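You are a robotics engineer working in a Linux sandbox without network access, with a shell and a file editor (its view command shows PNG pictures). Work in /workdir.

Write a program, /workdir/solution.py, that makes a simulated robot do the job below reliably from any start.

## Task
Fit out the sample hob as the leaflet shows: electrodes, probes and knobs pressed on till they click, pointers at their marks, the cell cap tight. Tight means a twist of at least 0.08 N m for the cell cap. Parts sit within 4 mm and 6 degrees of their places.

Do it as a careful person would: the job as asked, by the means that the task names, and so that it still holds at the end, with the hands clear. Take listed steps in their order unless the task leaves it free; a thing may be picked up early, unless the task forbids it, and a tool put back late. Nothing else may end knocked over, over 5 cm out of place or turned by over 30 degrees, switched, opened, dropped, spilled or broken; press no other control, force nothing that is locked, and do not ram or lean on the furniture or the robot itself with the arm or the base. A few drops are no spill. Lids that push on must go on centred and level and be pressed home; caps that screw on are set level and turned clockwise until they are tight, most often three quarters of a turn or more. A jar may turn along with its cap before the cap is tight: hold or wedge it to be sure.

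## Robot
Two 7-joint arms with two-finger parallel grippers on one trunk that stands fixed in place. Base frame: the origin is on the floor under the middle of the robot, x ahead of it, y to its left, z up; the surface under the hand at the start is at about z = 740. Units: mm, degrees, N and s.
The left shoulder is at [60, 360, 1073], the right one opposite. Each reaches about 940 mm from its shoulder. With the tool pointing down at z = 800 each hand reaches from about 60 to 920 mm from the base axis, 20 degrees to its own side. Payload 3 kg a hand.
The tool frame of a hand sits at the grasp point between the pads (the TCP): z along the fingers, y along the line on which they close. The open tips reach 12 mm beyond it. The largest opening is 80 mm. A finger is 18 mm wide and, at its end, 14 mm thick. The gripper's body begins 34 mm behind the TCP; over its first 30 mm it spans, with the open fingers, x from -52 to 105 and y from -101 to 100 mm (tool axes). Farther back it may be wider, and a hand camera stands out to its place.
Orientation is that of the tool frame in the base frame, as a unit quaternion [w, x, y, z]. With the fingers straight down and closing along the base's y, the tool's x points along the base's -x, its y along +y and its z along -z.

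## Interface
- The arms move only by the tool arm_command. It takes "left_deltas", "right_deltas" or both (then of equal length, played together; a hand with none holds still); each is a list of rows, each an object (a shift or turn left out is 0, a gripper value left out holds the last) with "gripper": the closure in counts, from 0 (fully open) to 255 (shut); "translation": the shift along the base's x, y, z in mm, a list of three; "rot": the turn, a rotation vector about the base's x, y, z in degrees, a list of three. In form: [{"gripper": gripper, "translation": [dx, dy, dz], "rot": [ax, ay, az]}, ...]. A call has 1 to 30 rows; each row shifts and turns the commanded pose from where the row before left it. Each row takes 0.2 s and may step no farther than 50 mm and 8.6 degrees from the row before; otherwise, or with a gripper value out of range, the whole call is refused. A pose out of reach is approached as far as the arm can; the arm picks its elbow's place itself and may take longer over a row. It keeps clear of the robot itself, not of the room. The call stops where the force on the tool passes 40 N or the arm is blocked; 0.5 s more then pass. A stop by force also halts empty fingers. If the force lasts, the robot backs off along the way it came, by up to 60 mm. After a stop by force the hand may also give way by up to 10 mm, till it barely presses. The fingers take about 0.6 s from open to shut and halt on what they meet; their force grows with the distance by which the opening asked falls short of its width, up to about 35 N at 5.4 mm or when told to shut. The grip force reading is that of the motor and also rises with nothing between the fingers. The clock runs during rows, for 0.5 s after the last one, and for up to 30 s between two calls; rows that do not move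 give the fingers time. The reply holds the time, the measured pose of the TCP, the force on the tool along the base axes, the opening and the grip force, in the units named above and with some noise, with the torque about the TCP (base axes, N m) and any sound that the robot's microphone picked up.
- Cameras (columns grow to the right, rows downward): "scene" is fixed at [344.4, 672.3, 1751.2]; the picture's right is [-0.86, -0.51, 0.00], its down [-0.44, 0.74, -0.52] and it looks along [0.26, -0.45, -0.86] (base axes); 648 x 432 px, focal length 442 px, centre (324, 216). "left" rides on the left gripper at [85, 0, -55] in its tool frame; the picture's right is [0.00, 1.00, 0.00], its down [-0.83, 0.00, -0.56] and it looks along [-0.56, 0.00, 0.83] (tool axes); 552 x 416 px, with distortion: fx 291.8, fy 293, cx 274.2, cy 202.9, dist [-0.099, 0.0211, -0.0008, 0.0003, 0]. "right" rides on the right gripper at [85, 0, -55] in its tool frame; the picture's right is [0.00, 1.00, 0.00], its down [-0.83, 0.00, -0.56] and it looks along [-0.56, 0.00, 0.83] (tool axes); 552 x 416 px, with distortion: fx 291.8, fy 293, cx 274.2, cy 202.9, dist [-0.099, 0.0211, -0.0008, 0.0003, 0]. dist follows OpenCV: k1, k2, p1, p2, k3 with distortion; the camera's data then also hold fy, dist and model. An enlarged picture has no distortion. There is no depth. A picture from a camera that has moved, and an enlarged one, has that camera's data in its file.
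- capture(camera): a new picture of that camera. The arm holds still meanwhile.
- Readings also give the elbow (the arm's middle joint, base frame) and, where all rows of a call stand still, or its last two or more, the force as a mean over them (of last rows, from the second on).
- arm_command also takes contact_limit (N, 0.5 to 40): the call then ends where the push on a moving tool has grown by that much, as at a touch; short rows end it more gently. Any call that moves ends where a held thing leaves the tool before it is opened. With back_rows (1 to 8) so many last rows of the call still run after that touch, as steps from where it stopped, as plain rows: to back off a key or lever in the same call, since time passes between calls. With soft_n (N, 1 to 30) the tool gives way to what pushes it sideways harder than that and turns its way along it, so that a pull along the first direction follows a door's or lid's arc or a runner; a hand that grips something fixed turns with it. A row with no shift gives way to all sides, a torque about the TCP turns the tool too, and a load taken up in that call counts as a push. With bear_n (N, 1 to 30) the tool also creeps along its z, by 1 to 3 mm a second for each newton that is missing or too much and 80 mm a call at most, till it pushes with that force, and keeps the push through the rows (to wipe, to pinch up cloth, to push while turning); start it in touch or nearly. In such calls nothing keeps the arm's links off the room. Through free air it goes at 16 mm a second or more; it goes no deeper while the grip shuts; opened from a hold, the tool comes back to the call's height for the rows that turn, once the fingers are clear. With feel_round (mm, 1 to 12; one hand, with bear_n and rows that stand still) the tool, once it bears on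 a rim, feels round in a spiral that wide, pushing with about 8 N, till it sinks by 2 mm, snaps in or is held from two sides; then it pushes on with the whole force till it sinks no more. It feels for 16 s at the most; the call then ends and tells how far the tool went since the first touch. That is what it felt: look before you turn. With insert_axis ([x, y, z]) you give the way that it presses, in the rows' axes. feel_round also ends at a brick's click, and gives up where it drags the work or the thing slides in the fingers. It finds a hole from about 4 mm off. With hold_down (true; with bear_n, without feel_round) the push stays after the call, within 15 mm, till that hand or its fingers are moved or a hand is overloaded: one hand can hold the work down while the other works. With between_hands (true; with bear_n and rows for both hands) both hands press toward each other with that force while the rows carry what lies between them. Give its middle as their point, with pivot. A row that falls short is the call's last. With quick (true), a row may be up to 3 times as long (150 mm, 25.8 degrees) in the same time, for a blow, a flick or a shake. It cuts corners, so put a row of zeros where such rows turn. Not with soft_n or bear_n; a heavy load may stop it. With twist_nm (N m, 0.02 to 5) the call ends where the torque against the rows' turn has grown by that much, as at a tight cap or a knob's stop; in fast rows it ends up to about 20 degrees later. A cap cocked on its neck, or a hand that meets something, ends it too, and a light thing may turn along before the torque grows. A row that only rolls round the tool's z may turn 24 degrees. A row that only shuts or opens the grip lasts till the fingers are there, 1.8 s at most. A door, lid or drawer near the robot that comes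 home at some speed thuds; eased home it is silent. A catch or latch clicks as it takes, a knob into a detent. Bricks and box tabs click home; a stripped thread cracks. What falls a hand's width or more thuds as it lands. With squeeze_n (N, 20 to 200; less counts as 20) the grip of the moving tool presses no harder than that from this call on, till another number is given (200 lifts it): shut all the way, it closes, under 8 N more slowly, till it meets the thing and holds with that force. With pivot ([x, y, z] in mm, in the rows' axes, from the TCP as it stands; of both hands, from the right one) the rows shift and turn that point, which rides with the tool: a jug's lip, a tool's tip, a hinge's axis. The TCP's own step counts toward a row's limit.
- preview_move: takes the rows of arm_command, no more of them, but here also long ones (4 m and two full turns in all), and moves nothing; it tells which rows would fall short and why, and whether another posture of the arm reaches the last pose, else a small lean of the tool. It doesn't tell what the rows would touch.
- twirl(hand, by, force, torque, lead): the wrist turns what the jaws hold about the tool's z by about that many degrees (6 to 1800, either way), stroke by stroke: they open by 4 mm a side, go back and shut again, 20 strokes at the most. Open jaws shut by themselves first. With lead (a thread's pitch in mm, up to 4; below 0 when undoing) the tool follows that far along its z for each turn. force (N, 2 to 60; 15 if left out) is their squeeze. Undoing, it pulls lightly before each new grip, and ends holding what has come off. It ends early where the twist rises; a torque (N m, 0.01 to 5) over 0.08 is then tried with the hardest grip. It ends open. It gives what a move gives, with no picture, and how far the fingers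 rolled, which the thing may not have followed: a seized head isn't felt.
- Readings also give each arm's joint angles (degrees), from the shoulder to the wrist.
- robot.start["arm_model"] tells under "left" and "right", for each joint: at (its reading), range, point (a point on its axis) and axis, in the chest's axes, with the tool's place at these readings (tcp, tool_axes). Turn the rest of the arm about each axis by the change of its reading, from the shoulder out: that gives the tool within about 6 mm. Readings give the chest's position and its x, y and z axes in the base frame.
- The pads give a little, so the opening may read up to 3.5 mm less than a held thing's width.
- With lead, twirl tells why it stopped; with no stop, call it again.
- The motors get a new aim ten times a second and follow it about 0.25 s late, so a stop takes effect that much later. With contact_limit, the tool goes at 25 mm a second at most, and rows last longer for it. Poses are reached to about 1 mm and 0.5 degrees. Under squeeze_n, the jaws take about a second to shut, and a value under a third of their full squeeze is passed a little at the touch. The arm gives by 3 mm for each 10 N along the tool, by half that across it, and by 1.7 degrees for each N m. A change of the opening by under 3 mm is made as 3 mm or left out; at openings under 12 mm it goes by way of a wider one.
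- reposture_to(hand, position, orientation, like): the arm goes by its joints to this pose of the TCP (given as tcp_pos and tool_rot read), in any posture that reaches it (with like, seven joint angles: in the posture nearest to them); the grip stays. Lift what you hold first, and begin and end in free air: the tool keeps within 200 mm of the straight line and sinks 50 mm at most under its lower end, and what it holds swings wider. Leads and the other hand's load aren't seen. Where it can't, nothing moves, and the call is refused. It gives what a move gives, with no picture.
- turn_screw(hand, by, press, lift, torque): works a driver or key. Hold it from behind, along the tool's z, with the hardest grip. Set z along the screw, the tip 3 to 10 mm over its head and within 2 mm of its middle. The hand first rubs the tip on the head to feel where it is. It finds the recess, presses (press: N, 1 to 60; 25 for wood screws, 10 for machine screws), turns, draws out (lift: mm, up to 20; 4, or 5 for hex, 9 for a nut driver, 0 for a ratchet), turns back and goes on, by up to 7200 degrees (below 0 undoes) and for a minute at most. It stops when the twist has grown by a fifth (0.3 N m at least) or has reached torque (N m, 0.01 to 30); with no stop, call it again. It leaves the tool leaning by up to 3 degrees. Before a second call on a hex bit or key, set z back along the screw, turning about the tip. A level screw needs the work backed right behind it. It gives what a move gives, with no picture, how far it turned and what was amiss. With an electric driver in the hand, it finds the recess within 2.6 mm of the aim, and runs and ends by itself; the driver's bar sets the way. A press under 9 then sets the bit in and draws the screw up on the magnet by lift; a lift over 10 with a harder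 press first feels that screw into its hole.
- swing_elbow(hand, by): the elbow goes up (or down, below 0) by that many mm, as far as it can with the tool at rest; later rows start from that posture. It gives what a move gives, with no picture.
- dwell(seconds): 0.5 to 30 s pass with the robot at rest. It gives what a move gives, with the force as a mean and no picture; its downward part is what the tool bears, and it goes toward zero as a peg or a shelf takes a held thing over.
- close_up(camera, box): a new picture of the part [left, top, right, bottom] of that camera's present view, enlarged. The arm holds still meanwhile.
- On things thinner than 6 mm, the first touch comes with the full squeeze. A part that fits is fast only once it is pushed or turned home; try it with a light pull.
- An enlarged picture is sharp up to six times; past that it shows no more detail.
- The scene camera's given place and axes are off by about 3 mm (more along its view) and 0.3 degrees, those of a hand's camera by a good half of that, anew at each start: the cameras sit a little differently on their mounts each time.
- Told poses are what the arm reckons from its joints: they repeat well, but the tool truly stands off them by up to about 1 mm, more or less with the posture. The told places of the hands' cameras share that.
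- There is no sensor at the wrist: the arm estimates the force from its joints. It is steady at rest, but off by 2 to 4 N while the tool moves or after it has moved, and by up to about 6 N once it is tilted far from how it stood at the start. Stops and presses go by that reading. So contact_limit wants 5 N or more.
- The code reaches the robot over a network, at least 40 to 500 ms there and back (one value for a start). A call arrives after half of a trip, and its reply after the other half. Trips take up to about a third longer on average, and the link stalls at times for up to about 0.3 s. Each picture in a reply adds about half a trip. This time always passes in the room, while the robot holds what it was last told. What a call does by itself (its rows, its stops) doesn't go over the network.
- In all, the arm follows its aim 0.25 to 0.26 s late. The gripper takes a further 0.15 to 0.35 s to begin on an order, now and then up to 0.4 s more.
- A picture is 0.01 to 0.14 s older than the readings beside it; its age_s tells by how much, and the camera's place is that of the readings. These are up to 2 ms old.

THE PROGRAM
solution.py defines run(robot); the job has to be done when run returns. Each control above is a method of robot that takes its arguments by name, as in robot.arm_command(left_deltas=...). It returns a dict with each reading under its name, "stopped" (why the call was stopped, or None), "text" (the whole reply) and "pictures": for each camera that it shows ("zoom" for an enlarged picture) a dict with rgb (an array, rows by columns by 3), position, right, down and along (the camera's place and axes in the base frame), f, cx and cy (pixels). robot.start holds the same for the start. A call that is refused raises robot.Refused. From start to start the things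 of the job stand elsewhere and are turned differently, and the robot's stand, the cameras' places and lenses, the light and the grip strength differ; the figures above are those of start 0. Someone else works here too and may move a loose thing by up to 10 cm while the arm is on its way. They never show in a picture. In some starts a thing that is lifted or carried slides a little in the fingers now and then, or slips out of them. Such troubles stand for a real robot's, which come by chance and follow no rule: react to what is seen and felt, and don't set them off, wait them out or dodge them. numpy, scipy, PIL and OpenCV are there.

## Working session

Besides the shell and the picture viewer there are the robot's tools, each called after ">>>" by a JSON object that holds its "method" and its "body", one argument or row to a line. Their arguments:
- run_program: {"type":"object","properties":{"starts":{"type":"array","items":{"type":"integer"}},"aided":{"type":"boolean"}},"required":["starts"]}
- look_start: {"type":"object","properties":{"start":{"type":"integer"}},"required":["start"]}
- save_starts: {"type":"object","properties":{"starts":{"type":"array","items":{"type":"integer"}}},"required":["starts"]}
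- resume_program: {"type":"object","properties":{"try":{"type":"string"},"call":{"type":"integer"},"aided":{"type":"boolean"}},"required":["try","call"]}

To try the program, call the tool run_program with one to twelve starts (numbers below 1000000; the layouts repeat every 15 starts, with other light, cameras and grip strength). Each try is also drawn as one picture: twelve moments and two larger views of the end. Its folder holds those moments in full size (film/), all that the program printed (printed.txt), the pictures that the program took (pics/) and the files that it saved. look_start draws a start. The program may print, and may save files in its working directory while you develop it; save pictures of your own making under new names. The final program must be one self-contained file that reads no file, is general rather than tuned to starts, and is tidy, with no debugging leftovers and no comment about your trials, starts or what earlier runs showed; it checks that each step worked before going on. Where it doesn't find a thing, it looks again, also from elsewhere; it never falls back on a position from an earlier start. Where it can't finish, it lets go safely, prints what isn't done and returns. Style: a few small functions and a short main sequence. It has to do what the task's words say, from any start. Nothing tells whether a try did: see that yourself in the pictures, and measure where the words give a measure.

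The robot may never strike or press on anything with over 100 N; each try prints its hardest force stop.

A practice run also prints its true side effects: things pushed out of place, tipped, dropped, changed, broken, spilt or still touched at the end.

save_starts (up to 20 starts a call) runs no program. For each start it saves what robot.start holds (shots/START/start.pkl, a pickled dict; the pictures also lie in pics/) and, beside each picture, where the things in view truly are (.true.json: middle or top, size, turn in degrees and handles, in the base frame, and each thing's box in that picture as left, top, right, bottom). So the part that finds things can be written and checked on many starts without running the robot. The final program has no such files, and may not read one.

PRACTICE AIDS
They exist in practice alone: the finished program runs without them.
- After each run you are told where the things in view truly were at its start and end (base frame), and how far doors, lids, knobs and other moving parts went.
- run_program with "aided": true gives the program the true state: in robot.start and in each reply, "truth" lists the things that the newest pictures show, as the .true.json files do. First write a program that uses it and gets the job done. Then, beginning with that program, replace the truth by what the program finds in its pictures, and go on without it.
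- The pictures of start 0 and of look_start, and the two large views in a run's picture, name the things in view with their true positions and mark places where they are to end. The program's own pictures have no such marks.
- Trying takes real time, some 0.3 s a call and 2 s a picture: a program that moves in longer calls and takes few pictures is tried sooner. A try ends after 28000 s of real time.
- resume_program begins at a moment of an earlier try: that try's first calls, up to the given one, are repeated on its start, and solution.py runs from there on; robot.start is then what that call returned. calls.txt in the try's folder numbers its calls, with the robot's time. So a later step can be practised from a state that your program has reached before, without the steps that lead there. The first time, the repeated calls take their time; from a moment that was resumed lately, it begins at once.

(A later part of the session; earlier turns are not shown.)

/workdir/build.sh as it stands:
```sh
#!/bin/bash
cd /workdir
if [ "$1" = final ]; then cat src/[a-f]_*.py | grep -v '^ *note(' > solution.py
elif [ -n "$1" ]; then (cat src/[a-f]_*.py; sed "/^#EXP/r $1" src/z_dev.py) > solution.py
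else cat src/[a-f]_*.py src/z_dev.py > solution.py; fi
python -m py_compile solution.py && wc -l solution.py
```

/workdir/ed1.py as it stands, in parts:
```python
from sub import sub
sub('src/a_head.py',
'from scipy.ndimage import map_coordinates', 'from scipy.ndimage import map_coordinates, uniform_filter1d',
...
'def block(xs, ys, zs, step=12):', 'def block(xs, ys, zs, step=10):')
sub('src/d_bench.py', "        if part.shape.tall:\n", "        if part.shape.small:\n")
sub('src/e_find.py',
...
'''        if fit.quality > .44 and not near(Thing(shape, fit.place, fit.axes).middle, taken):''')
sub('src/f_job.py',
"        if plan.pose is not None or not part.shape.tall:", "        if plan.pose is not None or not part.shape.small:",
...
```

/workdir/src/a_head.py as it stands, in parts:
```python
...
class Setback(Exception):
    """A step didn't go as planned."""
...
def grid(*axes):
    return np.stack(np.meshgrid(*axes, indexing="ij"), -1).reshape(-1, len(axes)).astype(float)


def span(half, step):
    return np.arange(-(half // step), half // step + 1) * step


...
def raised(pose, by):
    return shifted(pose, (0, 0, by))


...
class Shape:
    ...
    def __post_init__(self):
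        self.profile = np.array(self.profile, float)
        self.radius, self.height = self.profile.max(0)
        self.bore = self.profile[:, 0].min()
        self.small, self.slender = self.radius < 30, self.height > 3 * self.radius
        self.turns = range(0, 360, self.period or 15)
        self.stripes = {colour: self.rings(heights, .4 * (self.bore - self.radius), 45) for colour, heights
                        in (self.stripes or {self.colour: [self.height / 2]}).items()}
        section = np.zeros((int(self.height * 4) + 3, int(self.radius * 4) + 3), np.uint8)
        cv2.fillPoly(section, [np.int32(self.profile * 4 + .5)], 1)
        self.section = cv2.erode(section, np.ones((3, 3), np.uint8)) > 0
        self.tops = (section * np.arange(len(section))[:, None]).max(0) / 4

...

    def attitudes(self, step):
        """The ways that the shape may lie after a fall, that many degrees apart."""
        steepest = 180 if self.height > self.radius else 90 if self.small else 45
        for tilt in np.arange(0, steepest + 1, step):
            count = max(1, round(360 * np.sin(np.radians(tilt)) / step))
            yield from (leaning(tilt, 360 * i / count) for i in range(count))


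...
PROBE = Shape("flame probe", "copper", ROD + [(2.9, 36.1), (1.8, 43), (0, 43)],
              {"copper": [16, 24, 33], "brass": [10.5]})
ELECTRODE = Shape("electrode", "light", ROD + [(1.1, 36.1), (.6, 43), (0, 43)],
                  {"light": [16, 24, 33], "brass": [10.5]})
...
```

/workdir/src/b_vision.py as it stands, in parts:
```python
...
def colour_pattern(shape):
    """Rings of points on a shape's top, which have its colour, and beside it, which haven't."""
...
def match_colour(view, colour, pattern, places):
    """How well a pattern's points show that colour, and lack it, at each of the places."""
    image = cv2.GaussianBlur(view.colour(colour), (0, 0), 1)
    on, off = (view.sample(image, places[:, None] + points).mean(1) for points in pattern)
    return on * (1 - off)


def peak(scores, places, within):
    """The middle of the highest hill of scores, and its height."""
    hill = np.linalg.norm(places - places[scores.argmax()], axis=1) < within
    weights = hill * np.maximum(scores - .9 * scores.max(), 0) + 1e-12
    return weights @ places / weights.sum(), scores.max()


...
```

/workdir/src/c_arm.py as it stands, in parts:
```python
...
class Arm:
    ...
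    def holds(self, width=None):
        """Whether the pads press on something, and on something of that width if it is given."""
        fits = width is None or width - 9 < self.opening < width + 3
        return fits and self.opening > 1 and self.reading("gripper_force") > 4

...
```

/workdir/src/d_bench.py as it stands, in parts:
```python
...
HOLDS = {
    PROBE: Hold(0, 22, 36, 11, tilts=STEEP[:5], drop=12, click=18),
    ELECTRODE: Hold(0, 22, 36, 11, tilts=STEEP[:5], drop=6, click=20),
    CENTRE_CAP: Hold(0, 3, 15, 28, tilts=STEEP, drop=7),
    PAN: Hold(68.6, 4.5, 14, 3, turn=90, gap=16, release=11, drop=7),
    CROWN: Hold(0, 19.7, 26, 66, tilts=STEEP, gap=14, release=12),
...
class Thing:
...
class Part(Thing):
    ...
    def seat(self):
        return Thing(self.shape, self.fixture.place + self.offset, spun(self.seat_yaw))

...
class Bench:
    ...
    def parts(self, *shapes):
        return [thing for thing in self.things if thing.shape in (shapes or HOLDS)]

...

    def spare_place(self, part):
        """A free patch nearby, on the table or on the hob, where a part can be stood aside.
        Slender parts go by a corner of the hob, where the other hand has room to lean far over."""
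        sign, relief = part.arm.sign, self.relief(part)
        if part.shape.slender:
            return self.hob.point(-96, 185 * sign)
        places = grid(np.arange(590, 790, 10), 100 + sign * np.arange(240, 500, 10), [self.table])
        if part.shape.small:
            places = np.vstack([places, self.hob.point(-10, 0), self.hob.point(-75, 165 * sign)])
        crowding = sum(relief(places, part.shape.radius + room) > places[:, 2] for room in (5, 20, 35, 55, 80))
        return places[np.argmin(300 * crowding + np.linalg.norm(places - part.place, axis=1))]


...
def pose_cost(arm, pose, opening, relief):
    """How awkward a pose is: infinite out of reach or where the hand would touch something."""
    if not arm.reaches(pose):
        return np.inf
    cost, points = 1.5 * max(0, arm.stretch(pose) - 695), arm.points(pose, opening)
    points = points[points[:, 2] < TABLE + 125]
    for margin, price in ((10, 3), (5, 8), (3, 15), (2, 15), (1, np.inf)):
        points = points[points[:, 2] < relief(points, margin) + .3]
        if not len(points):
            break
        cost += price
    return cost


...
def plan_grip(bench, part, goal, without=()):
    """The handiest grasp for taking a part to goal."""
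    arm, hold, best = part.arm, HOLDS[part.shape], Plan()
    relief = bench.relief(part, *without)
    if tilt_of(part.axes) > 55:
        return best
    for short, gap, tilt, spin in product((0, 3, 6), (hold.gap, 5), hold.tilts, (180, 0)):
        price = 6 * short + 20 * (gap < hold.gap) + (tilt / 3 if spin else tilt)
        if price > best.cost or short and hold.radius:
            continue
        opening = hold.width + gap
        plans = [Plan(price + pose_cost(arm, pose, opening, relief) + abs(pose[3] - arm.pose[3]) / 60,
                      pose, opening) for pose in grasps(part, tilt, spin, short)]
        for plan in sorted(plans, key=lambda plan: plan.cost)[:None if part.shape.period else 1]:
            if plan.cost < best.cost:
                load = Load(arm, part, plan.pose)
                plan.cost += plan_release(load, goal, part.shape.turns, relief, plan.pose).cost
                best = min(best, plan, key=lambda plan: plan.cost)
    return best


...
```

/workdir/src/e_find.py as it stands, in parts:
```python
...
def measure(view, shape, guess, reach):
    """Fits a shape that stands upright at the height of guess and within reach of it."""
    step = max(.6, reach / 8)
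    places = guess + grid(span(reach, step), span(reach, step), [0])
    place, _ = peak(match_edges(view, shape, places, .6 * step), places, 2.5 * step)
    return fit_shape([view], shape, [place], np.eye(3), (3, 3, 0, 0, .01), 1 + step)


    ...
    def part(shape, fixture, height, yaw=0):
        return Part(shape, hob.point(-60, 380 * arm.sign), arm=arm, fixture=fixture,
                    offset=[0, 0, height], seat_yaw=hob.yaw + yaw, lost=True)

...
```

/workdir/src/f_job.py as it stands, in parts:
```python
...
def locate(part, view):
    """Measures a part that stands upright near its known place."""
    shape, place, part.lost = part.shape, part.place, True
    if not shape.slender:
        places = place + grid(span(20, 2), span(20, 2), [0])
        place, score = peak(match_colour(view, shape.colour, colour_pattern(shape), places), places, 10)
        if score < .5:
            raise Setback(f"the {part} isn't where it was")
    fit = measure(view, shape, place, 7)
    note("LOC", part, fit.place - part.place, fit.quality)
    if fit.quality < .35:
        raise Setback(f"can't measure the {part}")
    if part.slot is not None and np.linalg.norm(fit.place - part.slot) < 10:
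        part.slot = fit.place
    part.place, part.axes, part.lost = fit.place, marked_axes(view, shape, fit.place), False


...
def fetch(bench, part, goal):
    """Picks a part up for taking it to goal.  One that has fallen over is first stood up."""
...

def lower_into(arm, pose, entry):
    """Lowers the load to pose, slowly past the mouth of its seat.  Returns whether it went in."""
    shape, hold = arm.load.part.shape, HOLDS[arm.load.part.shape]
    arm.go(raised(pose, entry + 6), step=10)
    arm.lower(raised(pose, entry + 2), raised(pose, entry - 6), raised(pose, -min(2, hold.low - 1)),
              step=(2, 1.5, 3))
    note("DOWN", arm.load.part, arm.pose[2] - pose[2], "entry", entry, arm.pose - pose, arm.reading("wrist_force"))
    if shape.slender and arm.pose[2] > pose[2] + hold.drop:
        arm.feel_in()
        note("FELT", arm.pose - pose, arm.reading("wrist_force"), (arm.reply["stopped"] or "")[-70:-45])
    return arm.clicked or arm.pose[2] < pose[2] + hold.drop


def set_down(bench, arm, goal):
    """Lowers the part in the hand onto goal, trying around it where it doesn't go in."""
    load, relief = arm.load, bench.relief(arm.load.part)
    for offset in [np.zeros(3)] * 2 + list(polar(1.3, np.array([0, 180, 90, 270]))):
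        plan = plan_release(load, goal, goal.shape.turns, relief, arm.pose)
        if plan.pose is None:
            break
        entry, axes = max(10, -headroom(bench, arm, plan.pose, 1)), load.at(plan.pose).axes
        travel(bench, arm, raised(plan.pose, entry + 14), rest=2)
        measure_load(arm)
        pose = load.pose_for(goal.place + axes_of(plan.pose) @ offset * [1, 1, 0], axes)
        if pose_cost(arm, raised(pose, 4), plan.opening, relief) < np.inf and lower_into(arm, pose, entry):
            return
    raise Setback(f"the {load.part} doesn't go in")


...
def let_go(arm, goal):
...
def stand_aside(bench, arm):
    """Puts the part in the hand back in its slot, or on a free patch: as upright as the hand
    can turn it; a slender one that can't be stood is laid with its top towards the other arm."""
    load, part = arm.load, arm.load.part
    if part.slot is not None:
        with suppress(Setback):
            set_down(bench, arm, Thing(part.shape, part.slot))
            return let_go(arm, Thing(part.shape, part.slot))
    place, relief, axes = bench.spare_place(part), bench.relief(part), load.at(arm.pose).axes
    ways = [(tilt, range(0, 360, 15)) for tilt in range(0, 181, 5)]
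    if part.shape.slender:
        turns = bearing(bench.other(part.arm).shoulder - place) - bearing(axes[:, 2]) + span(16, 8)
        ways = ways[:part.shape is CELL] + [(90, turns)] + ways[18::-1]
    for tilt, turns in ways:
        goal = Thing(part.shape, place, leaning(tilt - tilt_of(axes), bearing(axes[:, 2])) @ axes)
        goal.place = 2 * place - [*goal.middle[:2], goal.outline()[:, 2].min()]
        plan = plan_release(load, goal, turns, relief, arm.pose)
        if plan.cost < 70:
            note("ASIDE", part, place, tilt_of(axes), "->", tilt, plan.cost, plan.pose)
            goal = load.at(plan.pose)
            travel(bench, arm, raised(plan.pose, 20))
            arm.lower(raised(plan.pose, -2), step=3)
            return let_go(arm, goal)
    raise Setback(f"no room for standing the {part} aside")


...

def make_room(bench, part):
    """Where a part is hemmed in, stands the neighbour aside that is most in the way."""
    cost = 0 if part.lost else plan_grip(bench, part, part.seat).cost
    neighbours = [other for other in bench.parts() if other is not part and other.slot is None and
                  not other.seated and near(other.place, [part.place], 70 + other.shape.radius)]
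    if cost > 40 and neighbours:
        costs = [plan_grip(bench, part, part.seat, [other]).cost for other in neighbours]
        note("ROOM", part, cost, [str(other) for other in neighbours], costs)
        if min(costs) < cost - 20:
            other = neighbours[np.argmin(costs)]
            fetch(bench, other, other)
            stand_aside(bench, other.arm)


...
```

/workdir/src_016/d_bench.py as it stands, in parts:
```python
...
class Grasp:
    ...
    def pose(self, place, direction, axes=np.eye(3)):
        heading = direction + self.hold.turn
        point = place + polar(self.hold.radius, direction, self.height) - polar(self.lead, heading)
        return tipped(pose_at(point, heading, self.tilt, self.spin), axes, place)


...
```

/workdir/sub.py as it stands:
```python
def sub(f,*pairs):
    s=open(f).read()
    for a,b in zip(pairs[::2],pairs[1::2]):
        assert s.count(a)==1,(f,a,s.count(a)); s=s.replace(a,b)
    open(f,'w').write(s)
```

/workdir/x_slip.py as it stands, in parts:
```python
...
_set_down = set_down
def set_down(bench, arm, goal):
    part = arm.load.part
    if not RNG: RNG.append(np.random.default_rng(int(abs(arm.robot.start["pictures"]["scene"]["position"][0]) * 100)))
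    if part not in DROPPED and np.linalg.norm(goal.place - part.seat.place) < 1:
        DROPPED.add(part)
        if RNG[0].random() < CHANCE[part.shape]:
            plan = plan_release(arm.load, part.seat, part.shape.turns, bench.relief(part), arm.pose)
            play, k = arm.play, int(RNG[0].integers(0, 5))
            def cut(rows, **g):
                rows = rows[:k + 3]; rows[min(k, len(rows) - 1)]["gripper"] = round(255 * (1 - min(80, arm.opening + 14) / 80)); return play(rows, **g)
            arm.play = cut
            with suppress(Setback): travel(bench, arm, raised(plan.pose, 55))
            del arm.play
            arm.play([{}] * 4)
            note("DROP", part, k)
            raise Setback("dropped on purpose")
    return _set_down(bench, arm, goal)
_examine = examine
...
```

```bash
cd /workdir && cat > ed2.py <<'EOF'
from sub import sub
sub('src/a_head.py',
"        self.turns = range(0, 360, self.period or 15)\n", "",
'''    def attitudes(self, step):
''', '''    def turns(self, step):
        """The turns about its axis after which the shape still fits its seat."""
        return range(0, 360, self.period or step)

    def attitudes(self, step):
''')
sub('src/d_bench.py',
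"(2, 15), (1, np.inf)):", "(2, 15), (1, 40), (0, np.inf)):",
"part.shape.turns, relief", "part.shape.turns(15), relief")
sub('src/f_job.py',
'''    shape, place, part.lost = part.shape, part.place, True
    if not shape.slender:
        places = place + grid(span(20, 2), span(20, 2), [0])
        place, score = peak(match_colour(view, shape.colour, colour_pattern(shape), places), places, 10)
        if score < .5:
            raise Setback(f"the {part} isn't where it was")
    fit = measure(view, shape, place, 7)
''', '''    shape, guesses, part.lost = part.shape, [part.place], True
    if not shape.slender:
        places = part.place + grid(span(20, 2), span(20, 2), [0])
        place, score = peak(match_colour(view, shape.colour, colour_pattern(shape), places), places, 10)
        if score < .5:
            raise Setback(f"the {part} isn't where it was")
        guesses.append(place)
    fit = max((measure(view, shape, guess, 7) for guess in guesses), key=lambda fit: fit.quality)
''',
'def lower_into(arm, pose, entry):', 'def lower_into(arm, pose, entry, drop):',
'''    if shape.slender and arm.pose[2] > pose[2] + hold.drop:''', '''    if shape.slender and arm.pose[2] > pose[2] + drop:''',
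'''    return arm.clicked or arm.pose[2] < pose[2] + hold.drop''', '''    return arm.clicked or arm.pose[2] < pose[2] + drop''',
'''def set_down(bench, arm, goal):
    """Lowers the part in the hand onto goal, trying around it where it doesn't go in."""''',
'''def set_down(bench, arm, goal, drop):
    """Lowers the part in the hand to within drop of goal, trying around it where it doesn't go in."""''',
"goal.shape.turns, relief", "goal.shape.turns(5), relief",
'''        if pose_cost(arm, raised(pose, 4), plan.opening, relief) < np.inf and lower_into(arm, pose, entry):
''', '''        free = pose_cost(arm, raised(pose, 4), arm.opening, relief) < np.inf
        if free and lower_into(arm, pose, entry, drop):
''',
'''    if part.slot is not None:
        with suppress(Setback):
            set_down(bench, arm, Thing(part.shape, part.slot))
            return let_go(arm, Thing(part.shape, part.slot))
''', '''    for slot in bench.slots_for(part):
        try:
            set_down(bench, arm, Thing(part.shape, slot), 4)
            part.slot = slot
            return let_go(arm, Thing(part.shape, slot))
        except Setback:
            if not (arm.load and arm.holds()):
                raise
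''',
'''"""Puts the part in the hand back in its slot, or''', '''"""Puts the part in the hand back in the rack, or''',
'''    make_room(bench, part)
    fetch(bench, part, part.seat)
    set_down(bench, part.arm, part.seat)
''', '''    make_room(bench, part)
    fetch(bench, part, part.seat)
    set_down(bench, part.arm, part.seat, HOLDS[part.shape].drop)
''')
sub('src/d_bench.py',
'''    def spare_place(self, part):
''', '''    def slots_for(self, part):
        """The free places in the rack that take a part, its own first."""
        rods = self.parts(PROBE, ELECTRODE)
        slots = [part.slot] + [rod.slot for rod in rods if rod.seated and part in rods]
        return slots if part.shape.slender else []

    def spare_place(self, part):
''')
sub('x_slip.py', 'def set_down(bench, arm, goal):', 'def set_down(bench, arm, goal, drop):', 'return _set_down(bench, arm, goal)', 'return _set_down(bench, arm, goal, drop)', 'part.shape.turns,', 'part.shape.turns(15),')
EOF
python ed2.py && ./build.sh && grep -n "\.turns" src/*.py && time python mock.py 2>&1 | grep -v "fitted out" | cut -c1-160
```

```text
1537 solution.py
src/d_bench.py:263:                plan.cost += plan_release(load, goal, part.shape.turns(15), relief, plan.pose).cost
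src/f_job.py:124:        plan = plan_release(load, goal, goal.shape.turns(5), relief, arm.pose)
0 robot 610s calls 244 cpu 27s ringr c24 t0 y168 | capl c36 t45 y-180
1 robot 612s calls 246 cpu 29s ringr c24 t0 y174 | capl c35 t45 y-180
2 robot 616s calls 246 cpu 25s ringr c39 t0 y163 | capl c36 t45 y180
3 robot 616s calls 246 cpu 29s capl c26 t20 y-40 | crownl c28 t45 y-165 | ringr c24 t0 y176 | capl c36 t45 y-180
4 robot 605s calls 242 cpu 26s ringr c24 t0 y176 | capl c36 t45 y-180
5 robot 599s calls 240 cpu 26s ringr c39 t0 y160 | capl c36 t45 y-180
6 robot 599s calls 240 cpu 22s ringr c39 t0 y163 | capl c36 t45 y-180
7 robot 604s calls 241 cpu 22s ringr c27 t0 y166 | capl c36 t45 y-180
8 robot 599s calls 240 cpu 25s ringr c24 t0 y177 | capl c36 t45 y-180
9 robot 611s calls 246 cpu 27s ringr c24 t0 y176 | capl c36 t45 y-180
10 robot 614s calls 247 cpu 25s ringr c27 t0 y158 | capl c36 t45 y-180
11 robot 599s calls 240 cpu 23s ringr c24 t0 y177 | capl c36 t45 y-180
12 robot 621s calls 248 cpu 26s ringr c24 t0 y168 | capl c36 t45 y-180
13 robot 627s calls 250 cpu 31s ROOM left hand's centre cap 46 ["left hand's knob"] [np.float64(18.116666666666667)] | ringr c27 t0 y171 | capl c36 t45 y-180
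14 robot 595s calls 238 cpu 22s ringr c24 t0 y170 | capl c38 t45 y-180
real	3m20.221s
user	5m55.321s
sys	0m25.499s
```

```bash
cd /workdir && ./build.sh final && awk 'length > 110 {print FILENAME": "FNR": "length}' solution.py; python -m pyflakes solution.py 2>&1 | head; ./build.sh
```

```text
1476 solution.py
solution.py: 743: 111
solution.py: 1468: 111
python3.13: No module named pyflakes
1537 solution.py
```

>>> {"method": "run_program", "body": {
  "starts": [64,65,66,67,68,69,70,71,72,73,74,75]
}}

```text
start 64: the program ran to its end; ended at 878 s after 391 calls; force stops 0; side effects: none; picture: runs/030_start64/film.png
truly, at the start (base frame, mm): drip pan middle [614.0, 432.0, 747.0], turned -92.0 degrees; burner crown middle [862.0, 616.0, 753.0], turned -66.0 degrees; flame ring middle [702.0, 589.0, 746.0], turned -99.0 degrees; centre cap middle [562.0, 260.0, 748.0], turned -69.0 degrees; pan support middle [818.0, 436.0, 769.0], turned -92.0 degrees; knob seal middle [593.0, 611.0, 743.0], turned -121.0 degrees; drip pan middle [651.0, -248.0, 747.0], turned -98.0 degrees; burner crown middle [832.0, -393.0, 753.0], turned -83.0 degrees; flame ring middle [706.0, -417.0, 746.0], turned -79.0 degrees; centre cap middle [564.0, -59.0, 748.0], turned -82.0 degrees; pan support middle [846.0, -237.0, 769.0], turned -84.0 degrees; knob seal middle [586.0, -409.0, 743.0], turned -84.0 degrees; igniter cell middle [588.0, 100.0, 769.0], turned -90.0 degrees; burner electrode middle [588.0, 195.0, 767.0], turned -90.0 degrees; flame probe middle [588.0, 150.0, 767.0], turned -90.0 degrees; pointer knob middle [593.0, 316.0, 751.0], turned -99.0 degrees
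truly, at the end (base frame, mm): drip pan middle [810.0, 223.0, 805.0], turned -94.0 degrees; burner crown middle [810.0, 222.0, 816.0], turned -67.0 degrees; flame ring middle [810.0, 222.0, 828.0], turned -99.0 degrees; centre cap middle [810.0, 221.0, 828.0], turned -70.0 degrees; pan support middle [810.0, 223.0, 827.0], turned -90.0 degrees; knob seal middle [686.0, 175.0, 801.0], turned -121.0 degrees; drip pan middle [809.0, -23.0, 805.0], turned -117.0 degrees; burner crown middle [810.0, -23.0, 816.0], turned -74.0 degrees; flame ring middle [810.0, -22.0, 828.0], turned -115.0 degrees; centre cap middle [810.0, -22.0, 828.0], turned -83.0 degrees; pan support middle [810.0, -23.0, 827.0], turned -90.0 degrees; knob seal middle [685.0, 24.0, 801.0], turned -83.0 degrees; igniter cell middle [685.0, 100.0, 797.0], turned 90.0 degrees; burner electrode middle [831.0, 222.0, 822.0], turned -90.0 degrees; flame probe middle [789.0, 222.0, 822.0], turned -90.0 degrees; pointer knob middle [685.0, 175.0, 817.0], turned -89.0 degrees
The hob is fitted out.

start 65: the program ran to its end; ended at 862 s after 415 calls; force stops 0; side effects: none; picture: runs/030_start65/film.png
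truly, at the start (base frame, mm): drip pan middle [634.0, 437.0, 747.0], turned -90.0 degrees; burner crown middle [827.0, 621.0, 753.0], turned -100.0 degrees; flame ring middle [688.0, 600.0, 746.0], turned -108.0 degrees; centre cap middle [555.0, 258.0, 748.0], turned -78.0 degrees; pan support middle [830.0, 435.0, 769.0], turned -90.0 degrees; knob seal middle [587.0, 560.0, 743.0], turned -107.0 degrees; drip pan middle [628.0, -234.0, 747.0], turned -88.0 degrees; burner crown middle [890.0, -400.0, 753.0], turned -82.0 degrees; flame ring middle [711.0, -429.0, 746.0], turned -95.0 degrees; centre cap middle [586.0, -66.0, 748.0], turned -91.0 degrees; pan support middle [826.0, -225.0, 769.0], turned -97.0 degrees; knob seal middle [592.0, -397.0, 743.0], turned -88.0 degrees; igniter cell middle [588.0, 100.0, 769.0], turned -90.0 degrees; burner electrode middle [588.0, 195.0, 767.0], turned -90.0 degrees; flame probe middle [588.0, 150.0, 767.0], turned -90.0 degrees; pointer knob middle [611.0, 305.0, 751.0], turned -99.0 degrees
truly, at the end (base frame, mm): drip pan middle [811.0, 222.0, 805.0], turned -94.0 degrees; burner crown middle [811.0, 221.0, 816.0], turned -101.0 degrees; flame ring middle [811.0, 221.0, 828.0], turned 19.0 degrees; centre cap middle [810.0, 221.0, 828.0], turned -78.0 degrees; pan support middle [812.0, 221.0, 827.0], turned -91.0 degrees; knob seal middle [685.0, 176.0, 801.0], turned -112.0 degrees; drip pan middle [810.0, -22.0, 805.0], turned -108.0 degrees; burner crown middle [810.0, -22.0, 816.0], turned -82.0 degrees; flame ring middle [811.0, -23.0, 828.0], turned -117.0 degrees; centre cap middle [811.0, -22.0, 828.0], turned -95.0 degrees; pan support middle [811.0, -22.0, 827.0], turned -90.0 degrees; knob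 seal middle [686.0, 24.0, 801.0], turned -82.0 degrees; burner electrode middle [832.0, 222.0, 822.0], turned -90.0 degrees; flame probe middle [789.0, 222.0, 822.0], turned -101.0 degrees; pointer knob middle [685.0, 175.0, 817.0], turned -90.0 degrees; burner electrode middle [832.0, -22.0, 822.0], turned -85.0 degrees
The hob is fitted out.

start 66: the program ran to its end; ended at 966 s after 397 calls; force stops 0; side effects: none; picture: runs/030_start66/film.png
truly, at the start (base frame, mm): drip pan middle [635.0, 454.0, 747.0], turned -88.0 degrees; burner crown middle [833.0, 626.0, 753.0], turned -124.0 degrees; flame ring middle [713.0, 629.0, 746.0], turned -91.0 degrees; centre cap middle [612.0, 277.0, 748.0], turned -80.0 degrees; pan support middle [827.0, 432.0, 769.0], turned -92.0 degrees; knob seal middle [616.0, 587.0, 743.0], turned -64.0 degrees; drip pan middle [676.0, -243.0, 747.0], turned -99.0 degrees; burner crown middle [835.0, -402.0, 753.0], turned -83.0 degrees; flame ring middle [706.0, -406.0, 746.0], turned -77.0 degrees; centre cap middle [559.0, -76.0, 748.0], turned -85.0 degrees; pan support middle [863.0, -247.0, 769.0], turned -94.0 degrees; knob seal middle [592.0, -391.0, 743.0], turned -70.0 degrees; igniter cell middle [588.0, 100.0, 769.0], turned -90.0 degrees; burner electrode middle [588.0, 195.0, 767.0], turned -90.0 degrees; flame probe middle [588.0, 150.0, 767.0], turned -90.0 degrees; pointer knob middle [608.0, 343.0, 751.0], turned -69.0 degrees
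truly, at the end (base frame, mm): drip pan middle [810.0, 222.0, 805.0], turned -91.0 degrees; burner crown middle [810.0, 222.0, 816.0], turned -124.0 degrees; flame ring middle [810.0, 223.0, 828.0], turned -85.0 degrees; centre cap middle [811.0, 222.0, 828.0], turned -81.0 degrees; pan support middle [810.0, 222.0, 827.0], turned -90.0 degrees; knob seal middle [685.0, 175.0, 801.0], turned -67.0 degrees; drip pan middle [810.0, -22.0, 805.0], turned -132.0 degrees; burner crown middle [811.0, -22.0, 816.0], turned -78.0 degrees; flame ring middle [811.0, -23.0, 828.0], turned -98.0 degrees; centre cap middle [810.0, -22.0, 828.0], turned -79.0 degrees; pan support middle [811.0, -23.0, 827.0], turned -90.0 degrees; knob seal middle [685.0, 24.0, 801.0], turned -67.0 degrees; igniter cell middle [685.0, 99.0, 797.0], turned 90.0 degrees; burner electrode middle [832.0, 222.0, 822.0], turned -90.0 degrees; flame probe middle [789.0, 222.0, 822.0], turned -90.0 degrees; pointer knob middle [685.0, 175.0, 817.0], turned -90.0 degrees
The hob is fitted out.

start 67: the program ran to its end; ended at 761 s after 424 calls; force stops 0; side effects: none; picture: runs/030_start67/film.png
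truly, at the start (base frame, mm): drip pan middle [615.0, 436.0, 747.0], turned -90.0 degrees; burner crown middle [850.0, 614.0, 753.0], turned -57.0 degrees; flame ring middle [707.0, 597.0, 746.0], turned -91.0 degrees; centre cap middle [608.0, 265.0, 748.0], turned -61.0 degrees; pan support middle [817.0, 440.0, 769.0], turned -89.0 degrees; knob seal middle [562.0, 569.0, 743.0], turned -95.0 degrees; drip pan middle [653.0, -255.0, 747.0], turned -87.0 degrees; burner crown middle [917.0, -399.0, 753.0], turned -64.0 degrees; flame ring middle [700.0, -421.0, 746.0], turned -104.0 degrees; centre cap middle [575.0, -76.0, 748.0], turned -99.0 degrees; pan support middle [835.0, -232.0, 769.0], turned -92.0 degrees; knob seal middle [582.0, -401.0, 743.0], turned -78.0 degrees; igniter cell middle [588.0, 100.0, 769.0], turned -90.0 degrees; burner electrode middle [588.0, 195.0, 767.0], turned -90.0 degrees; flame probe middle [588.0, 150.0, 767.0], turned -90.0 degrees; pointer knob middle [603.0, 325.0, 751.0], turned -79.0 degrees
truly, at the end (base frame, mm): drip pan middle [810.0, 222.0, 805.0], turned -93.0 degrees; burner crown middle [810.0, 222.0, 816.0], turned -57.0 degrees; flame ring middle [810.0, 222.0, 828.0], turned -91.0 degrees; centre cap middle [811.0, 222.0, 828.0], turned -61.0 degrees; pan support middle [811.0, 223.0, 827.0], turned -90.0 degrees; knob seal middle [686.0, 175.0, 801.0], turned -95.0 degrees; drip pan middle [809.0, -23.0, 805.0], turned -121.0 degrees; burner crown middle [810.0, -22.0, 816.0], turned -64.0 degrees; flame ring middle [809.0, -21.0, 828.0], turned -123.0 degrees; centre cap middle [810.0, -22.0, 828.0], turned -93.0 degrees; pan support middle [810.0, -23.0, 827.0], turned -90.0 degrees; knob seal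 middle [684.0, 25.0, 801.0], turned -67.0 degrees; igniter cell middle [685.0, 100.0, 797.0], turned 89.0 degrees; burner electrode middle [831.0, 222.0, 822.0], turned -90.0 degrees; flame probe middle [789.0, 222.0, 822.0], turned -100.0 degrees; pointer knob middle [685.0, 175.0, 817.0], turned -90.0 degrees
The hob is fitted out.

start 68: the program ran to its end; ended at 954 s after 470 calls; force stops 0; side effects: none; picture: runs/030_start68/film.png
truly, at the start (base frame, mm): drip pan middle [638.0, 447.0, 747.0], turned -99.0 degrees; burner crown middle [846.0, 604.0, 753.0], turned -104.0 degrees; flame ring middle [693.0, 596.0, 746.0], turned -98.0 degrees; centre cap middle [566.0, 258.0, 748.0], turned -89.0 degrees; pan support middle [827.0, 435.0, 769.0], turned -91.0 degrees; knob seal middle [573.0, 608.0, 743.0], turned -89.0 degrees; drip pan middle [627.0, -235.0, 747.0], turned -90.0 degrees; burner crown middle [868.0, -407.0, 753.0], turned -112.0 degrees; flame ring middle [689.0, -371.0, 746.0], turned -94.0 degrees; centre cap middle [596.0, -61.0, 748.0], turned -92.0 degrees; pan support middle [918.0, -238.0, 769.0], turned -88.0 degrees; knob seal middle [593.0, -363.0, 743.0], turned -98.0 degrees; igniter cell middle [588.0, 100.0, 769.0], turned -90.0 degrees; burner electrode middle [588.0, 195.0, 767.0], turned -90.0 degrees; flame probe middle [588.0, 150.0, 767.0], turned -90.0 degrees; pointer knob middle [578.0, 329.0, 751.0], turned -105.0 degrees
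truly, at the end (base frame, mm): drip pan middle [810.0, 221.0, 805.0], turned -101.0 degrees; burner crown middle [810.0, 222.0, 816.0], turned -104.0 degrees; flame ring middle [811.0, 222.0, 828.0], turned -114.0 degrees; centre cap middle [810.0, 221.0, 828.0], turned -93.0 degrees; pan support middle [809.0, 222.0, 827.0], turned -90.0 degrees; knob seal middle [685.0, 176.0, 801.0], turned -102.0 degrees; drip pan middle [809.0, -23.0, 805.0], turned -88.0 degrees; burner crown middle [810.0, -22.0, 816.0], turned -103.0 degrees; flame ring middle [810.0, -22.0, 828.0], turned -137.0 degrees; centre cap middle [811.0, -22.0, 828.0], turned -92.0 degrees; pan support middle [809.0, -22.0, 827.0], turned -90.0 degrees; knob seal middle [685.0, 24.0, 801.0], turned -99.0 degrees; igniter cell middle [684.0, 100.0, 797.0], turned 90.0 degrees; burner electrode middle [832.0, 222.0, 822.0], turned -90.0 degrees; flame probe middle [789.0, 222.0, 822.0], turned -90.0 degrees; pointer knob middle [685.0, 175.0, 817.0], turned -90.0 degrees
The hob is fitted out.

start 69: the program ran to its end; ended at 792 s after 376 calls; force stops 0; side effects: none; picture: runs/030_start69/film.png
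truly, at the start (base frame, mm): drip pan middle [621.0, 454.0, 747.0], turned -95.0 degrees; burner crown middle [861.0, 562.0, 753.0], turned -89.0 degrees; flame ring middle [694.0, 610.0, 746.0], turned -84.0 degrees; centre cap middle [568.0, 275.0, 748.0], turned -86.0 degrees; pan support middle [831.0, 424.0, 769.0], turned -90.0 degrees; knob seal middle [578.0, 580.0, 743.0], turned -89.0 degrees; drip pan middle [634.0, -249.0, 747.0], turned -77.0 degrees; burner crown middle [842.0, -409.0, 753.0], turned -64.0 degrees; flame ring middle [701.0, -419.0, 746.0], turned -79.0 degrees; centre cap middle [610.0, -59.0, 748.0], turned -71.0 degrees; pan support middle [861.0, -242.0, 769.0], turned -87.0 degrees; knob seal middle [595.0, -371.0, 743.0], turned -90.0 degrees; igniter cell middle [588.0, 100.0, 769.0], turned -90.0 degrees; burner electrode middle [588.0, 195.0, 767.0], turned -90.0 degrees; flame probe middle [588.0, 150.0, 767.0], turned -90.0 degrees; pointer knob middle [607.0, 332.0, 751.0], turned -87.0 degrees
truly, at the end (base frame, mm): drip pan middle [810.0, 223.0, 805.0], turned -94.0 degrees; burner crown middle [810.0, 221.0, 816.0], turned -88.0 degrees; flame ring middle [811.0, 221.0, 828.0], turned -100.0 degrees; centre cap middle [811.0, 222.0, 828.0], turned -85.0 degrees; pan support middle [811.0, 223.0, 827.0], turned -90.0 degrees; knob seal middle [685.0, 175.0, 801.0], turned -89.0 degrees; drip pan middle [810.0, -23.0, 805.0], turned -99.0 degrees; burner crown middle [809.0, -22.0, 816.0], turned -59.0 degrees; flame ring middle [809.0, -23.0, 828.0], turned -100.0 degrees; centre cap middle [810.0, -22.0, 828.0], turned -75.0 degrees; pan support middle [810.0, -23.0, 827.0], turned -90.0 degrees; knob seal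 middle [685.0, 24.0, 801.0], turned -91.0 degrees; igniter cell middle [685.0, 100.0, 797.0], turned 100.0 degrees; burner electrode middle [832.0, 222.0, 822.0], turned -90.0 degrees; flame probe middle [789.0, 222.0, 822.0], turned -100.0 degrees; pointer knob middle [685.0, 175.0, 817.0], turned -90.0 degrees
The hob is fitted out.

start 70: the program ran to its end; ended at 796 s after 381 calls; force stops 0; side effects: none; picture: runs/030_start70/film.png
truly, at the start (base frame, mm): drip pan middle [642.0, 450.0, 747.0], turned -87.0 degrees; burner crown middle [854.0, 636.0, 753.0], turned -79.0 degrees; flame ring middle [703.0, 594.0, 746.0], turned -101.0 degrees; centre cap middle [614.0, 260.0, 748.0], turned -87.0 degrees; pan support middle [835.0, 416.0, 769.0], turned -91.0 degrees; knob seal middle [613.0, 571.0, 743.0], turned -87.0 degrees; drip pan middle [678.0, -242.0, 747.0], turned -87.0 degrees; burner crown middle [884.0, -430.0, 753.0], turned -76.0 degrees; flame ring middle [690.0, -384.0, 746.0], turned -97.0 degrees; centre cap middle [561.0, -58.0, 748.0], turned -118.0 degrees; pan support middle [859.0, -239.0, 769.0], turned -80.0 degrees; knob seal middle [587.0, -418.0, 743.0], turned -96.0 degrees; igniter cell middle [588.0, 100.0, 769.0], turned -90.0 degrees; burner electrode middle [588.0, 195.0, 767.0], turned -90.0 degrees; flame probe middle [588.0, 150.0, 767.0], turned -90.0 degrees; pointer knob middle [554.0, 299.0, 751.0], turned -90.0 degrees
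truly, at the end (base frame, mm): drip pan middle [809.0, 223.0, 805.0], turned -94.0 degrees; burner crown middle [810.0, 222.0, 816.0], turned -80.0 degrees; flame ring middle [810.0, 223.0, 828.0], turned -102.0 degrees; centre cap middle [811.0, 222.0, 828.0], turned -87.0 degrees; pan support middle [810.0, 222.0, 827.0], turned -90.0 degrees; knob seal middle [685.0, 174.0, 801.0], turned -87.0 degrees; drip pan middle [810.0, -22.0, 805.0], turned -88.0 degrees; burner crown middle [810.0, -22.0, 816.0], turned -77.0 degrees; flame ring middle [811.0, -21.0, 828.0], turned -117.0 degrees; centre cap middle [811.0, -22.0, 828.0], turned -117.0 degrees; pan support middle [811.0, -21.0, 827.0], turned -90.0 degrees; knob seal middle [685.0, 25.0, 801.0], turned -97.0 degrees; igniter cell middle [686.0, 101.0, 797.0], turned 100.0 degrees; burner electrode middle [832.0, 222.0, 822.0], turned -90.0 degrees; flame probe middle [789.0, 222.0, 822.0], turned -98.0 degrees; pointer knob middle [685.0, 175.0, 817.0], turned -89.0 degrees
The hob is fitted out.

start 71: the program ran to its end; ended at 746 s after 383 calls; force stops 0; side effects: none; picture: runs/030_start71/film.png
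truly, at the start (base frame, mm): drip pan middle [643.0, 436.0, 747.0], turned -90.0 degrees; burner crown middle [822.0, 599.0, 753.0], turned -100.0 degrees; flame ring middle [685.0, 585.0, 746.0], turned -100.0 degrees; centre cap middle [582.0, 271.0, 748.0], turned -82.0 degrees; pan support middle [825.0, 428.0, 769.0], turned -96.0 degrees; knob seal middle [590.0, 590.0, 743.0], turned -110.0 degrees; drip pan middle [625.0, -249.0, 747.0], turned -83.0 degrees; burner crown middle [844.0, -395.0, 753.0], turned -91.0 degrees; flame ring middle [687.0, -404.0, 746.0], turned -93.0 degrees; centre cap middle [553.0, -61.0, 748.0], turned -84.0 degrees; pan support middle [823.0, -227.0, 769.0], turned -85.0 degrees; knob seal middle [585.0, -414.0, 743.0], turned -72.0 degrees; igniter cell middle [588.0, 100.0, 769.0], turned -90.0 degrees; burner electrode middle [588.0, 195.0, 767.0], turned -90.0 degrees; flame probe middle [588.0, 150.0, 767.0], turned -90.0 degrees; pointer knob middle [605.0, 323.0, 751.0], turned -96.0 degrees
truly, at the end (base frame, mm): drip pan middle [810.0, 222.0, 805.0], turned -94.0 degrees; burner crown middle [811.0, 222.0, 816.0], turned -104.0 degrees; flame ring middle [812.0, 221.0, 828.0], turned -105.0 degrees; centre cap middle [811.0, 222.0, 828.0], turned -82.0 degrees; pan support middle [811.0, 221.0, 827.0], turned -89.0 degrees; knob seal middle [685.0, 174.0, 801.0], turned -113.0 degrees; drip pan middle [810.0, -22.0, 805.0], turned -86.0 degrees; burner crown middle [810.0, -23.0, 816.0], turned -87.0 degrees; flame ring middle [810.0, -24.0, 828.0], turned -113.0 degrees; centre cap middle [810.0, -22.0, 828.0], turned -84.0 degrees; pan support middle [810.0, -23.0, 827.0], turned -90.0 degrees; knob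 seal middle [685.0, 25.0, 801.0], turned -68.0 degrees; igniter cell middle [685.0, 100.0, 797.0], turned 90.0 degrees; burner electrode middle [832.0, 222.0, 822.0], turned -90.0 degrees; flame probe middle [789.0, 222.0, 822.0], turned -90.0 degrees; pointer knob middle [685.0, 175.0, 817.0], turned -90.0 degrees
The hob is fitted out.

start 72: the program ran to its end; ended at 1379 s after 387 calls; force stops 0; side effects: none; picture: runs/030_start72/film.png
truly, at the start (base frame, mm): drip pan middle [645.0, 430.0, 747.0], turned -90.0 degrees; burner crown middle [868.0, 605.0, 753.0], turned -95.0 degrees; flame ring middle [696.0, 619.0, 746.0], turned -109.0 degrees; centre cap middle [565.0, 259.0, 748.0], turned -75.0 degrees; pan support middle [819.0, 428.0, 769.0], turned -86.0 degrees; knob seal middle [571.0, 559.0, 743.0], turned -84.0 degrees; drip pan middle [645.0, -230.0, 747.0], turned -90.0 degrees; burner crown middle [835.0, -404.0, 753.0], turned -113.0 degrees; flame ring middle [709.0, -376.0, 746.0], turned -102.0 degrees; centre cap middle [604.0, -76.0, 748.0], turned -106.0 degrees; pan support middle [870.0, -230.0, 769.0], turned -79.0 degrees; knob seal middle [580.0, -408.0, 743.0], turned -96.0 degrees; igniter cell middle [588.0, 100.0, 769.0], turned -90.0 degrees; burner electrode middle [588.0, 195.0, 767.0], turned -90.0 degrees; flame probe middle [588.0, 150.0, 767.0], turned -90.0 degrees; pointer knob middle [583.0, 315.0, 751.0], turned -90.0 degrees
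truly, at the end (base frame, mm): drip pan middle [645.0, 430.0, 747.0], turned -90.0 degrees; burner crown middle [868.0, 605.0, 753.0], turned -95.0 degrees; flame ring middle [696.0, 619.0, 746.0], turned -109.0 degrees; centre cap middle [565.0, 259.0, 748.0], turned -75.0 degrees; pan support middle [819.0, 428.0, 769.0], turned -86.0 degrees; knob seal middle [571.0, 559.0, 743.0], turned -84.0 degrees; drip pan middle [645.0, -230.0, 747.0], turned -90.0 degrees; burner crown middle [835.0, -404.0, 753.0], turned -113.0 degrees; flame ring middle [709.0, -376.0, 746.0], turned -102.0 degrees; centre cap middle [604.0, -76.0, 748.0], turned -106.0 degrees; pan support middle [870.0, -230.0, 769.0], turned -79.0 degrees; knob seal middle [580.0, -408.0, 743.0], turned -96.0 degrees; igniter cell middle [588.0, 100.0, 769.0], turned -134.0 degrees; burner electrode middle [561.0, 195.0, 749.0], turned -75.0 degrees; flame probe middle [791.0, 223.0, 822.0], turned -90.0 degrees; pointer knob middle [583.0, 315.0, 751.0], turned -90.0 degrees
Not done: left hand's cell, left hand's electrode, right hand's flame probe, right hand's electrode, left hand's cell cap, left hand's drip pan, left hand's crown, left hand's centre cap, left hand's flame ring, left hand's pan support, left hand's knob seal, left hand's knob, right hand's drip pan, right hand's crown, right hand's centre cap, right hand's flame ring, right hand's pan support, right hand's knob seal, right hand's knob.

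start 73: the program ran to its end; ended at 759 s after 400 calls; force stops 0; side effects: none; picture: runs/030_start73/film.png
truly, at the start (base frame, mm): drip pan middle [645.0, 430.0, 747.0], turned -90.0 degrees; burner crown middle [871.0, 607.0, 753.0], turned -93.0 degrees; flame ring middle [695.0, 577.0, 746.0], turned -86.0 degrees; centre cap middle [604.0, 261.0, 748.0], turned -91.0 degrees; pan support middle [817.0, 428.0, 769.0], turned -95.0 degrees; knob seal middle [582.0, 565.0, 743.0], turned -71.0 degrees; drip pan middle [677.0, -235.0, 747.0], turned -90.0 degrees; burner crown middle [851.0, -417.0, 753.0], turned -74.0 degrees; flame ring middle [707.0, -381.0, 746.0], turned -84.0 degrees; centre cap middle [587.0, -70.0, 748.0], turned -101.0 degrees; pan support middle [868.0, -240.0, 769.0], turned -87.0 degrees; knob seal middle [563.0, -404.0, 743.0], turned -94.0 degrees; igniter cell middle [588.0, 100.0, 769.0], turned -90.0 degrees; burner electrode middle [588.0, 195.0, 767.0], turned -90.0 degrees; flame probe middle [588.0, 150.0, 767.0], turned -90.0 degrees; pointer knob middle [612.0, 310.0, 751.0], turned -90.0 degrees
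truly, at the end (base frame, mm): drip pan middle [809.0, 222.0, 805.0], turned -94.0 degrees; burner crown middle [810.0, 222.0, 816.0], turned -93.0 degrees; flame ring middle [811.0, 221.0, 828.0], turned -87.0 degrees; centre cap middle [811.0, 222.0, 828.0], turned -101.0 degrees; pan support middle [809.0, 223.0, 827.0], turned -89.0 degrees; knob seal middle [686.0, 174.0, 801.0], turned -67.0 degrees; drip pan middle [810.0, -21.0, 805.0], turned -86.0 degrees; burner crown middle [811.0, -22.0, 816.0], turned -59.0 degrees; flame ring middle [811.0, -22.0, 828.0], turned -126.0 degrees; centre cap middle [811.0, -22.0, 828.0], turned -100.0 degrees; pan support middle [809.0, -21.0, 827.0], turned -90.0 degrees; knob seal middle [685.0, 24.0, 801.0], turned -94.0 degrees; igniter cell middle [684.0, 100.0, 797.0], turned 101.0 degrees; burner electrode middle [831.0, 222.0, 822.0], turned -100.0 degrees; flame probe middle [789.0, 222.0, 822.0], turned -96.0 degrees; pointer knob middle [685.0, 175.0, 817.0], turned -90.0 degrees
The hob is fitted out.

start 74: the program ran to its end; ended at 445 s after 220 calls; force stops 0; side effects: none; picture: runs/030_start74/film.png
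truly, at the start (base frame, mm): drip pan middle [649.0, 434.0, 747.0], turned -90.0 degrees; burner crown middle [867.0, 606.0, 753.0], turned -83.0 degrees; flame ring middle [680.0, 591.0, 746.0], turned -85.0 degrees; centre cap middle [618.0, 274.0, 748.0], turned -81.0 degrees; pan support middle [830.0, 435.0, 769.0], turned -90.0 degrees; knob seal middle [572.0, 548.0, 743.0], turned -87.0 degrees; drip pan middle [643.0, -243.0, 747.0], turned -96.0 degrees; burner crown middle [852.0, -426.0, 753.0], turned -102.0 degrees; flame ring middle [694.0, -419.0, 746.0], turned -85.0 degrees; centre cap middle [584.0, -66.0, 748.0], turned -60.0 degrees; pan support middle [820.0, -219.0, 769.0], turned -88.0 degrees; knob seal middle [584.0, -377.0, 743.0], turned -120.0 degrees; igniter cell middle [588.0, 100.0, 769.0], turned -90.0 degrees; burner electrode middle [588.0, 195.0, 767.0], turned -90.0 degrees; flame probe middle [588.0, 150.0, 767.0], turned -90.0 degrees; pointer knob middle [584.0, 323.0, 751.0], turned -91.0 degrees
truly, at the end (base frame, mm): drip pan middle [811.0, 222.0, 805.0], turned -88.0 degrees; burner crown middle [867.0, 606.0, 753.0], turned -83.0 degrees; flame ring middle [680.0, 591.0, 746.0], turned -85.0 degrees; centre cap middle [627.0, 303.0, 748.0], turned -79.0 degrees; pan support middle [830.0, 435.0, 769.0], turned -90.0 degrees; knob seal middle [572.0, 548.0, 743.0], turned -87.0 degrees; drip pan middle [811.0, -23.0, 805.0], turned -114.0 degrees; burner crown middle [852.0, -426.0, 753.0], turned -102.0 degrees; flame ring middle [694.0, -419.0, 746.0], turned -85.0 degrees; centre cap middle [809.0, -23.0, 828.0], turned -60.0 degrees; pan support middle [820.0, -219.0, 769.0], turned -88.0 degrees; knob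 seal middle [584.0, -377.0, 743.0], turned -120.0 degrees; igniter cell middle [589.0, 100.0, 769.0], turned 100.0 degrees; burner electrode middle [832.0, 222.0, 822.0], turned 85.0 degrees; flame probe middle [789.0, 222.0, 822.0], turned -100.0 degrees; pointer knob middle [584.0, 323.0, 751.0], turned -91.0 degrees
Not done: left hand's cell, left hand's cell cap, left hand's crown, left hand's centre cap, left hand's flame ring, left hand's pan support, left hand's knob seal, left hand's knob, right hand's crown, right hand's flame ring, right hand's pan support, right hand's knob seal, right hand's knob.

start 75: the program ran to its end; ended at 698 s after 371 calls; force stops 0; side effects: none; picture: runs/030_start75/film.png
truly, at the start (base frame, mm): drip pan middle [618.0, 442.0, 747.0], turned -95.0 degrees; burner crown middle [826.0, 608.0, 753.0], turned -99.0 degrees; flame ring middle [700.0, 588.0, 746.0], turned -80.0 degrees; centre cap middle [567.0, 276.0, 748.0], turned -73.0 degrees; pan support middle [821.0, 422.0, 769.0], turned -89.0 degrees; knob seal middle [577.0, 565.0, 743.0], turned -80.0 degrees; drip pan middle [619.0, -253.0, 747.0], turned -89.0 degrees; burner crown middle [820.0, -385.0, 753.0], turned -118.0 degrees; flame ring middle [687.0, -418.0, 746.0], turned -102.0 degrees; centre cap middle [583.0, -77.0, 748.0], turned -71.0 degrees; pan support middle [865.0, -225.0, 769.0], turned -86.0 degrees; knob seal middle [589.0, -390.0, 743.0], turned -106.0 degrees; igniter cell middle [588.0, 100.0, 769.0], turned -90.0 degrees; burner electrode middle [588.0, 195.0, 767.0], turned -90.0 degrees; flame probe middle [588.0, 150.0, 767.0], turned -90.0 degrees; pointer knob middle [588.0, 328.0, 751.0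], turned -90.0 degrees
truly, at the end (base frame, mm): drip pan middle [809.0, 223.0, 805.0], turned -94.0 degrees; burner crown middle [811.0, 222.0, 816.0], turned -99.0 degrees; flame ring middle [811.0, 222.0, 828.0], turned -81.0 degrees; centre cap middle [811.0, 222.0, 828.0], turned -73.0 degrees; pan support middle [811.0, 223.0, 827.0], turned -90.0 degrees; knob seal middle [685.0, 176.0, 801.0], turned -80.0 degrees; drip pan middle [810.0, -21.0, 805.0], turned -104.0 degrees; burner crown middle [810.0, -22.0, 816.0], turned -118.0 degrees; flame ring middle [809.0, -22.0, 828.0], turned -125.0 degrees; centre cap middle [810.0, -22.0, 828.0], turned -77.0 degrees; pan support middle [810.0, -22.0, 827.0], turned -90.0 degrees; knob seal middle [686.0, 24.0, 801.0], turned -113.0 degrees; igniter cell middle [686.0, 100.0, 797.0], turned 100.0 degrees; burner electrode middle [832.0, 222.0, 822.0], turned -90.0 degrees; flame probe middle [789.0, 222.0, 822.0], turned -99.0 degrees; pointer knob middle [685.0, 175.0, 817.0], turned -90.0 degrees
The hob is fitted out.
```

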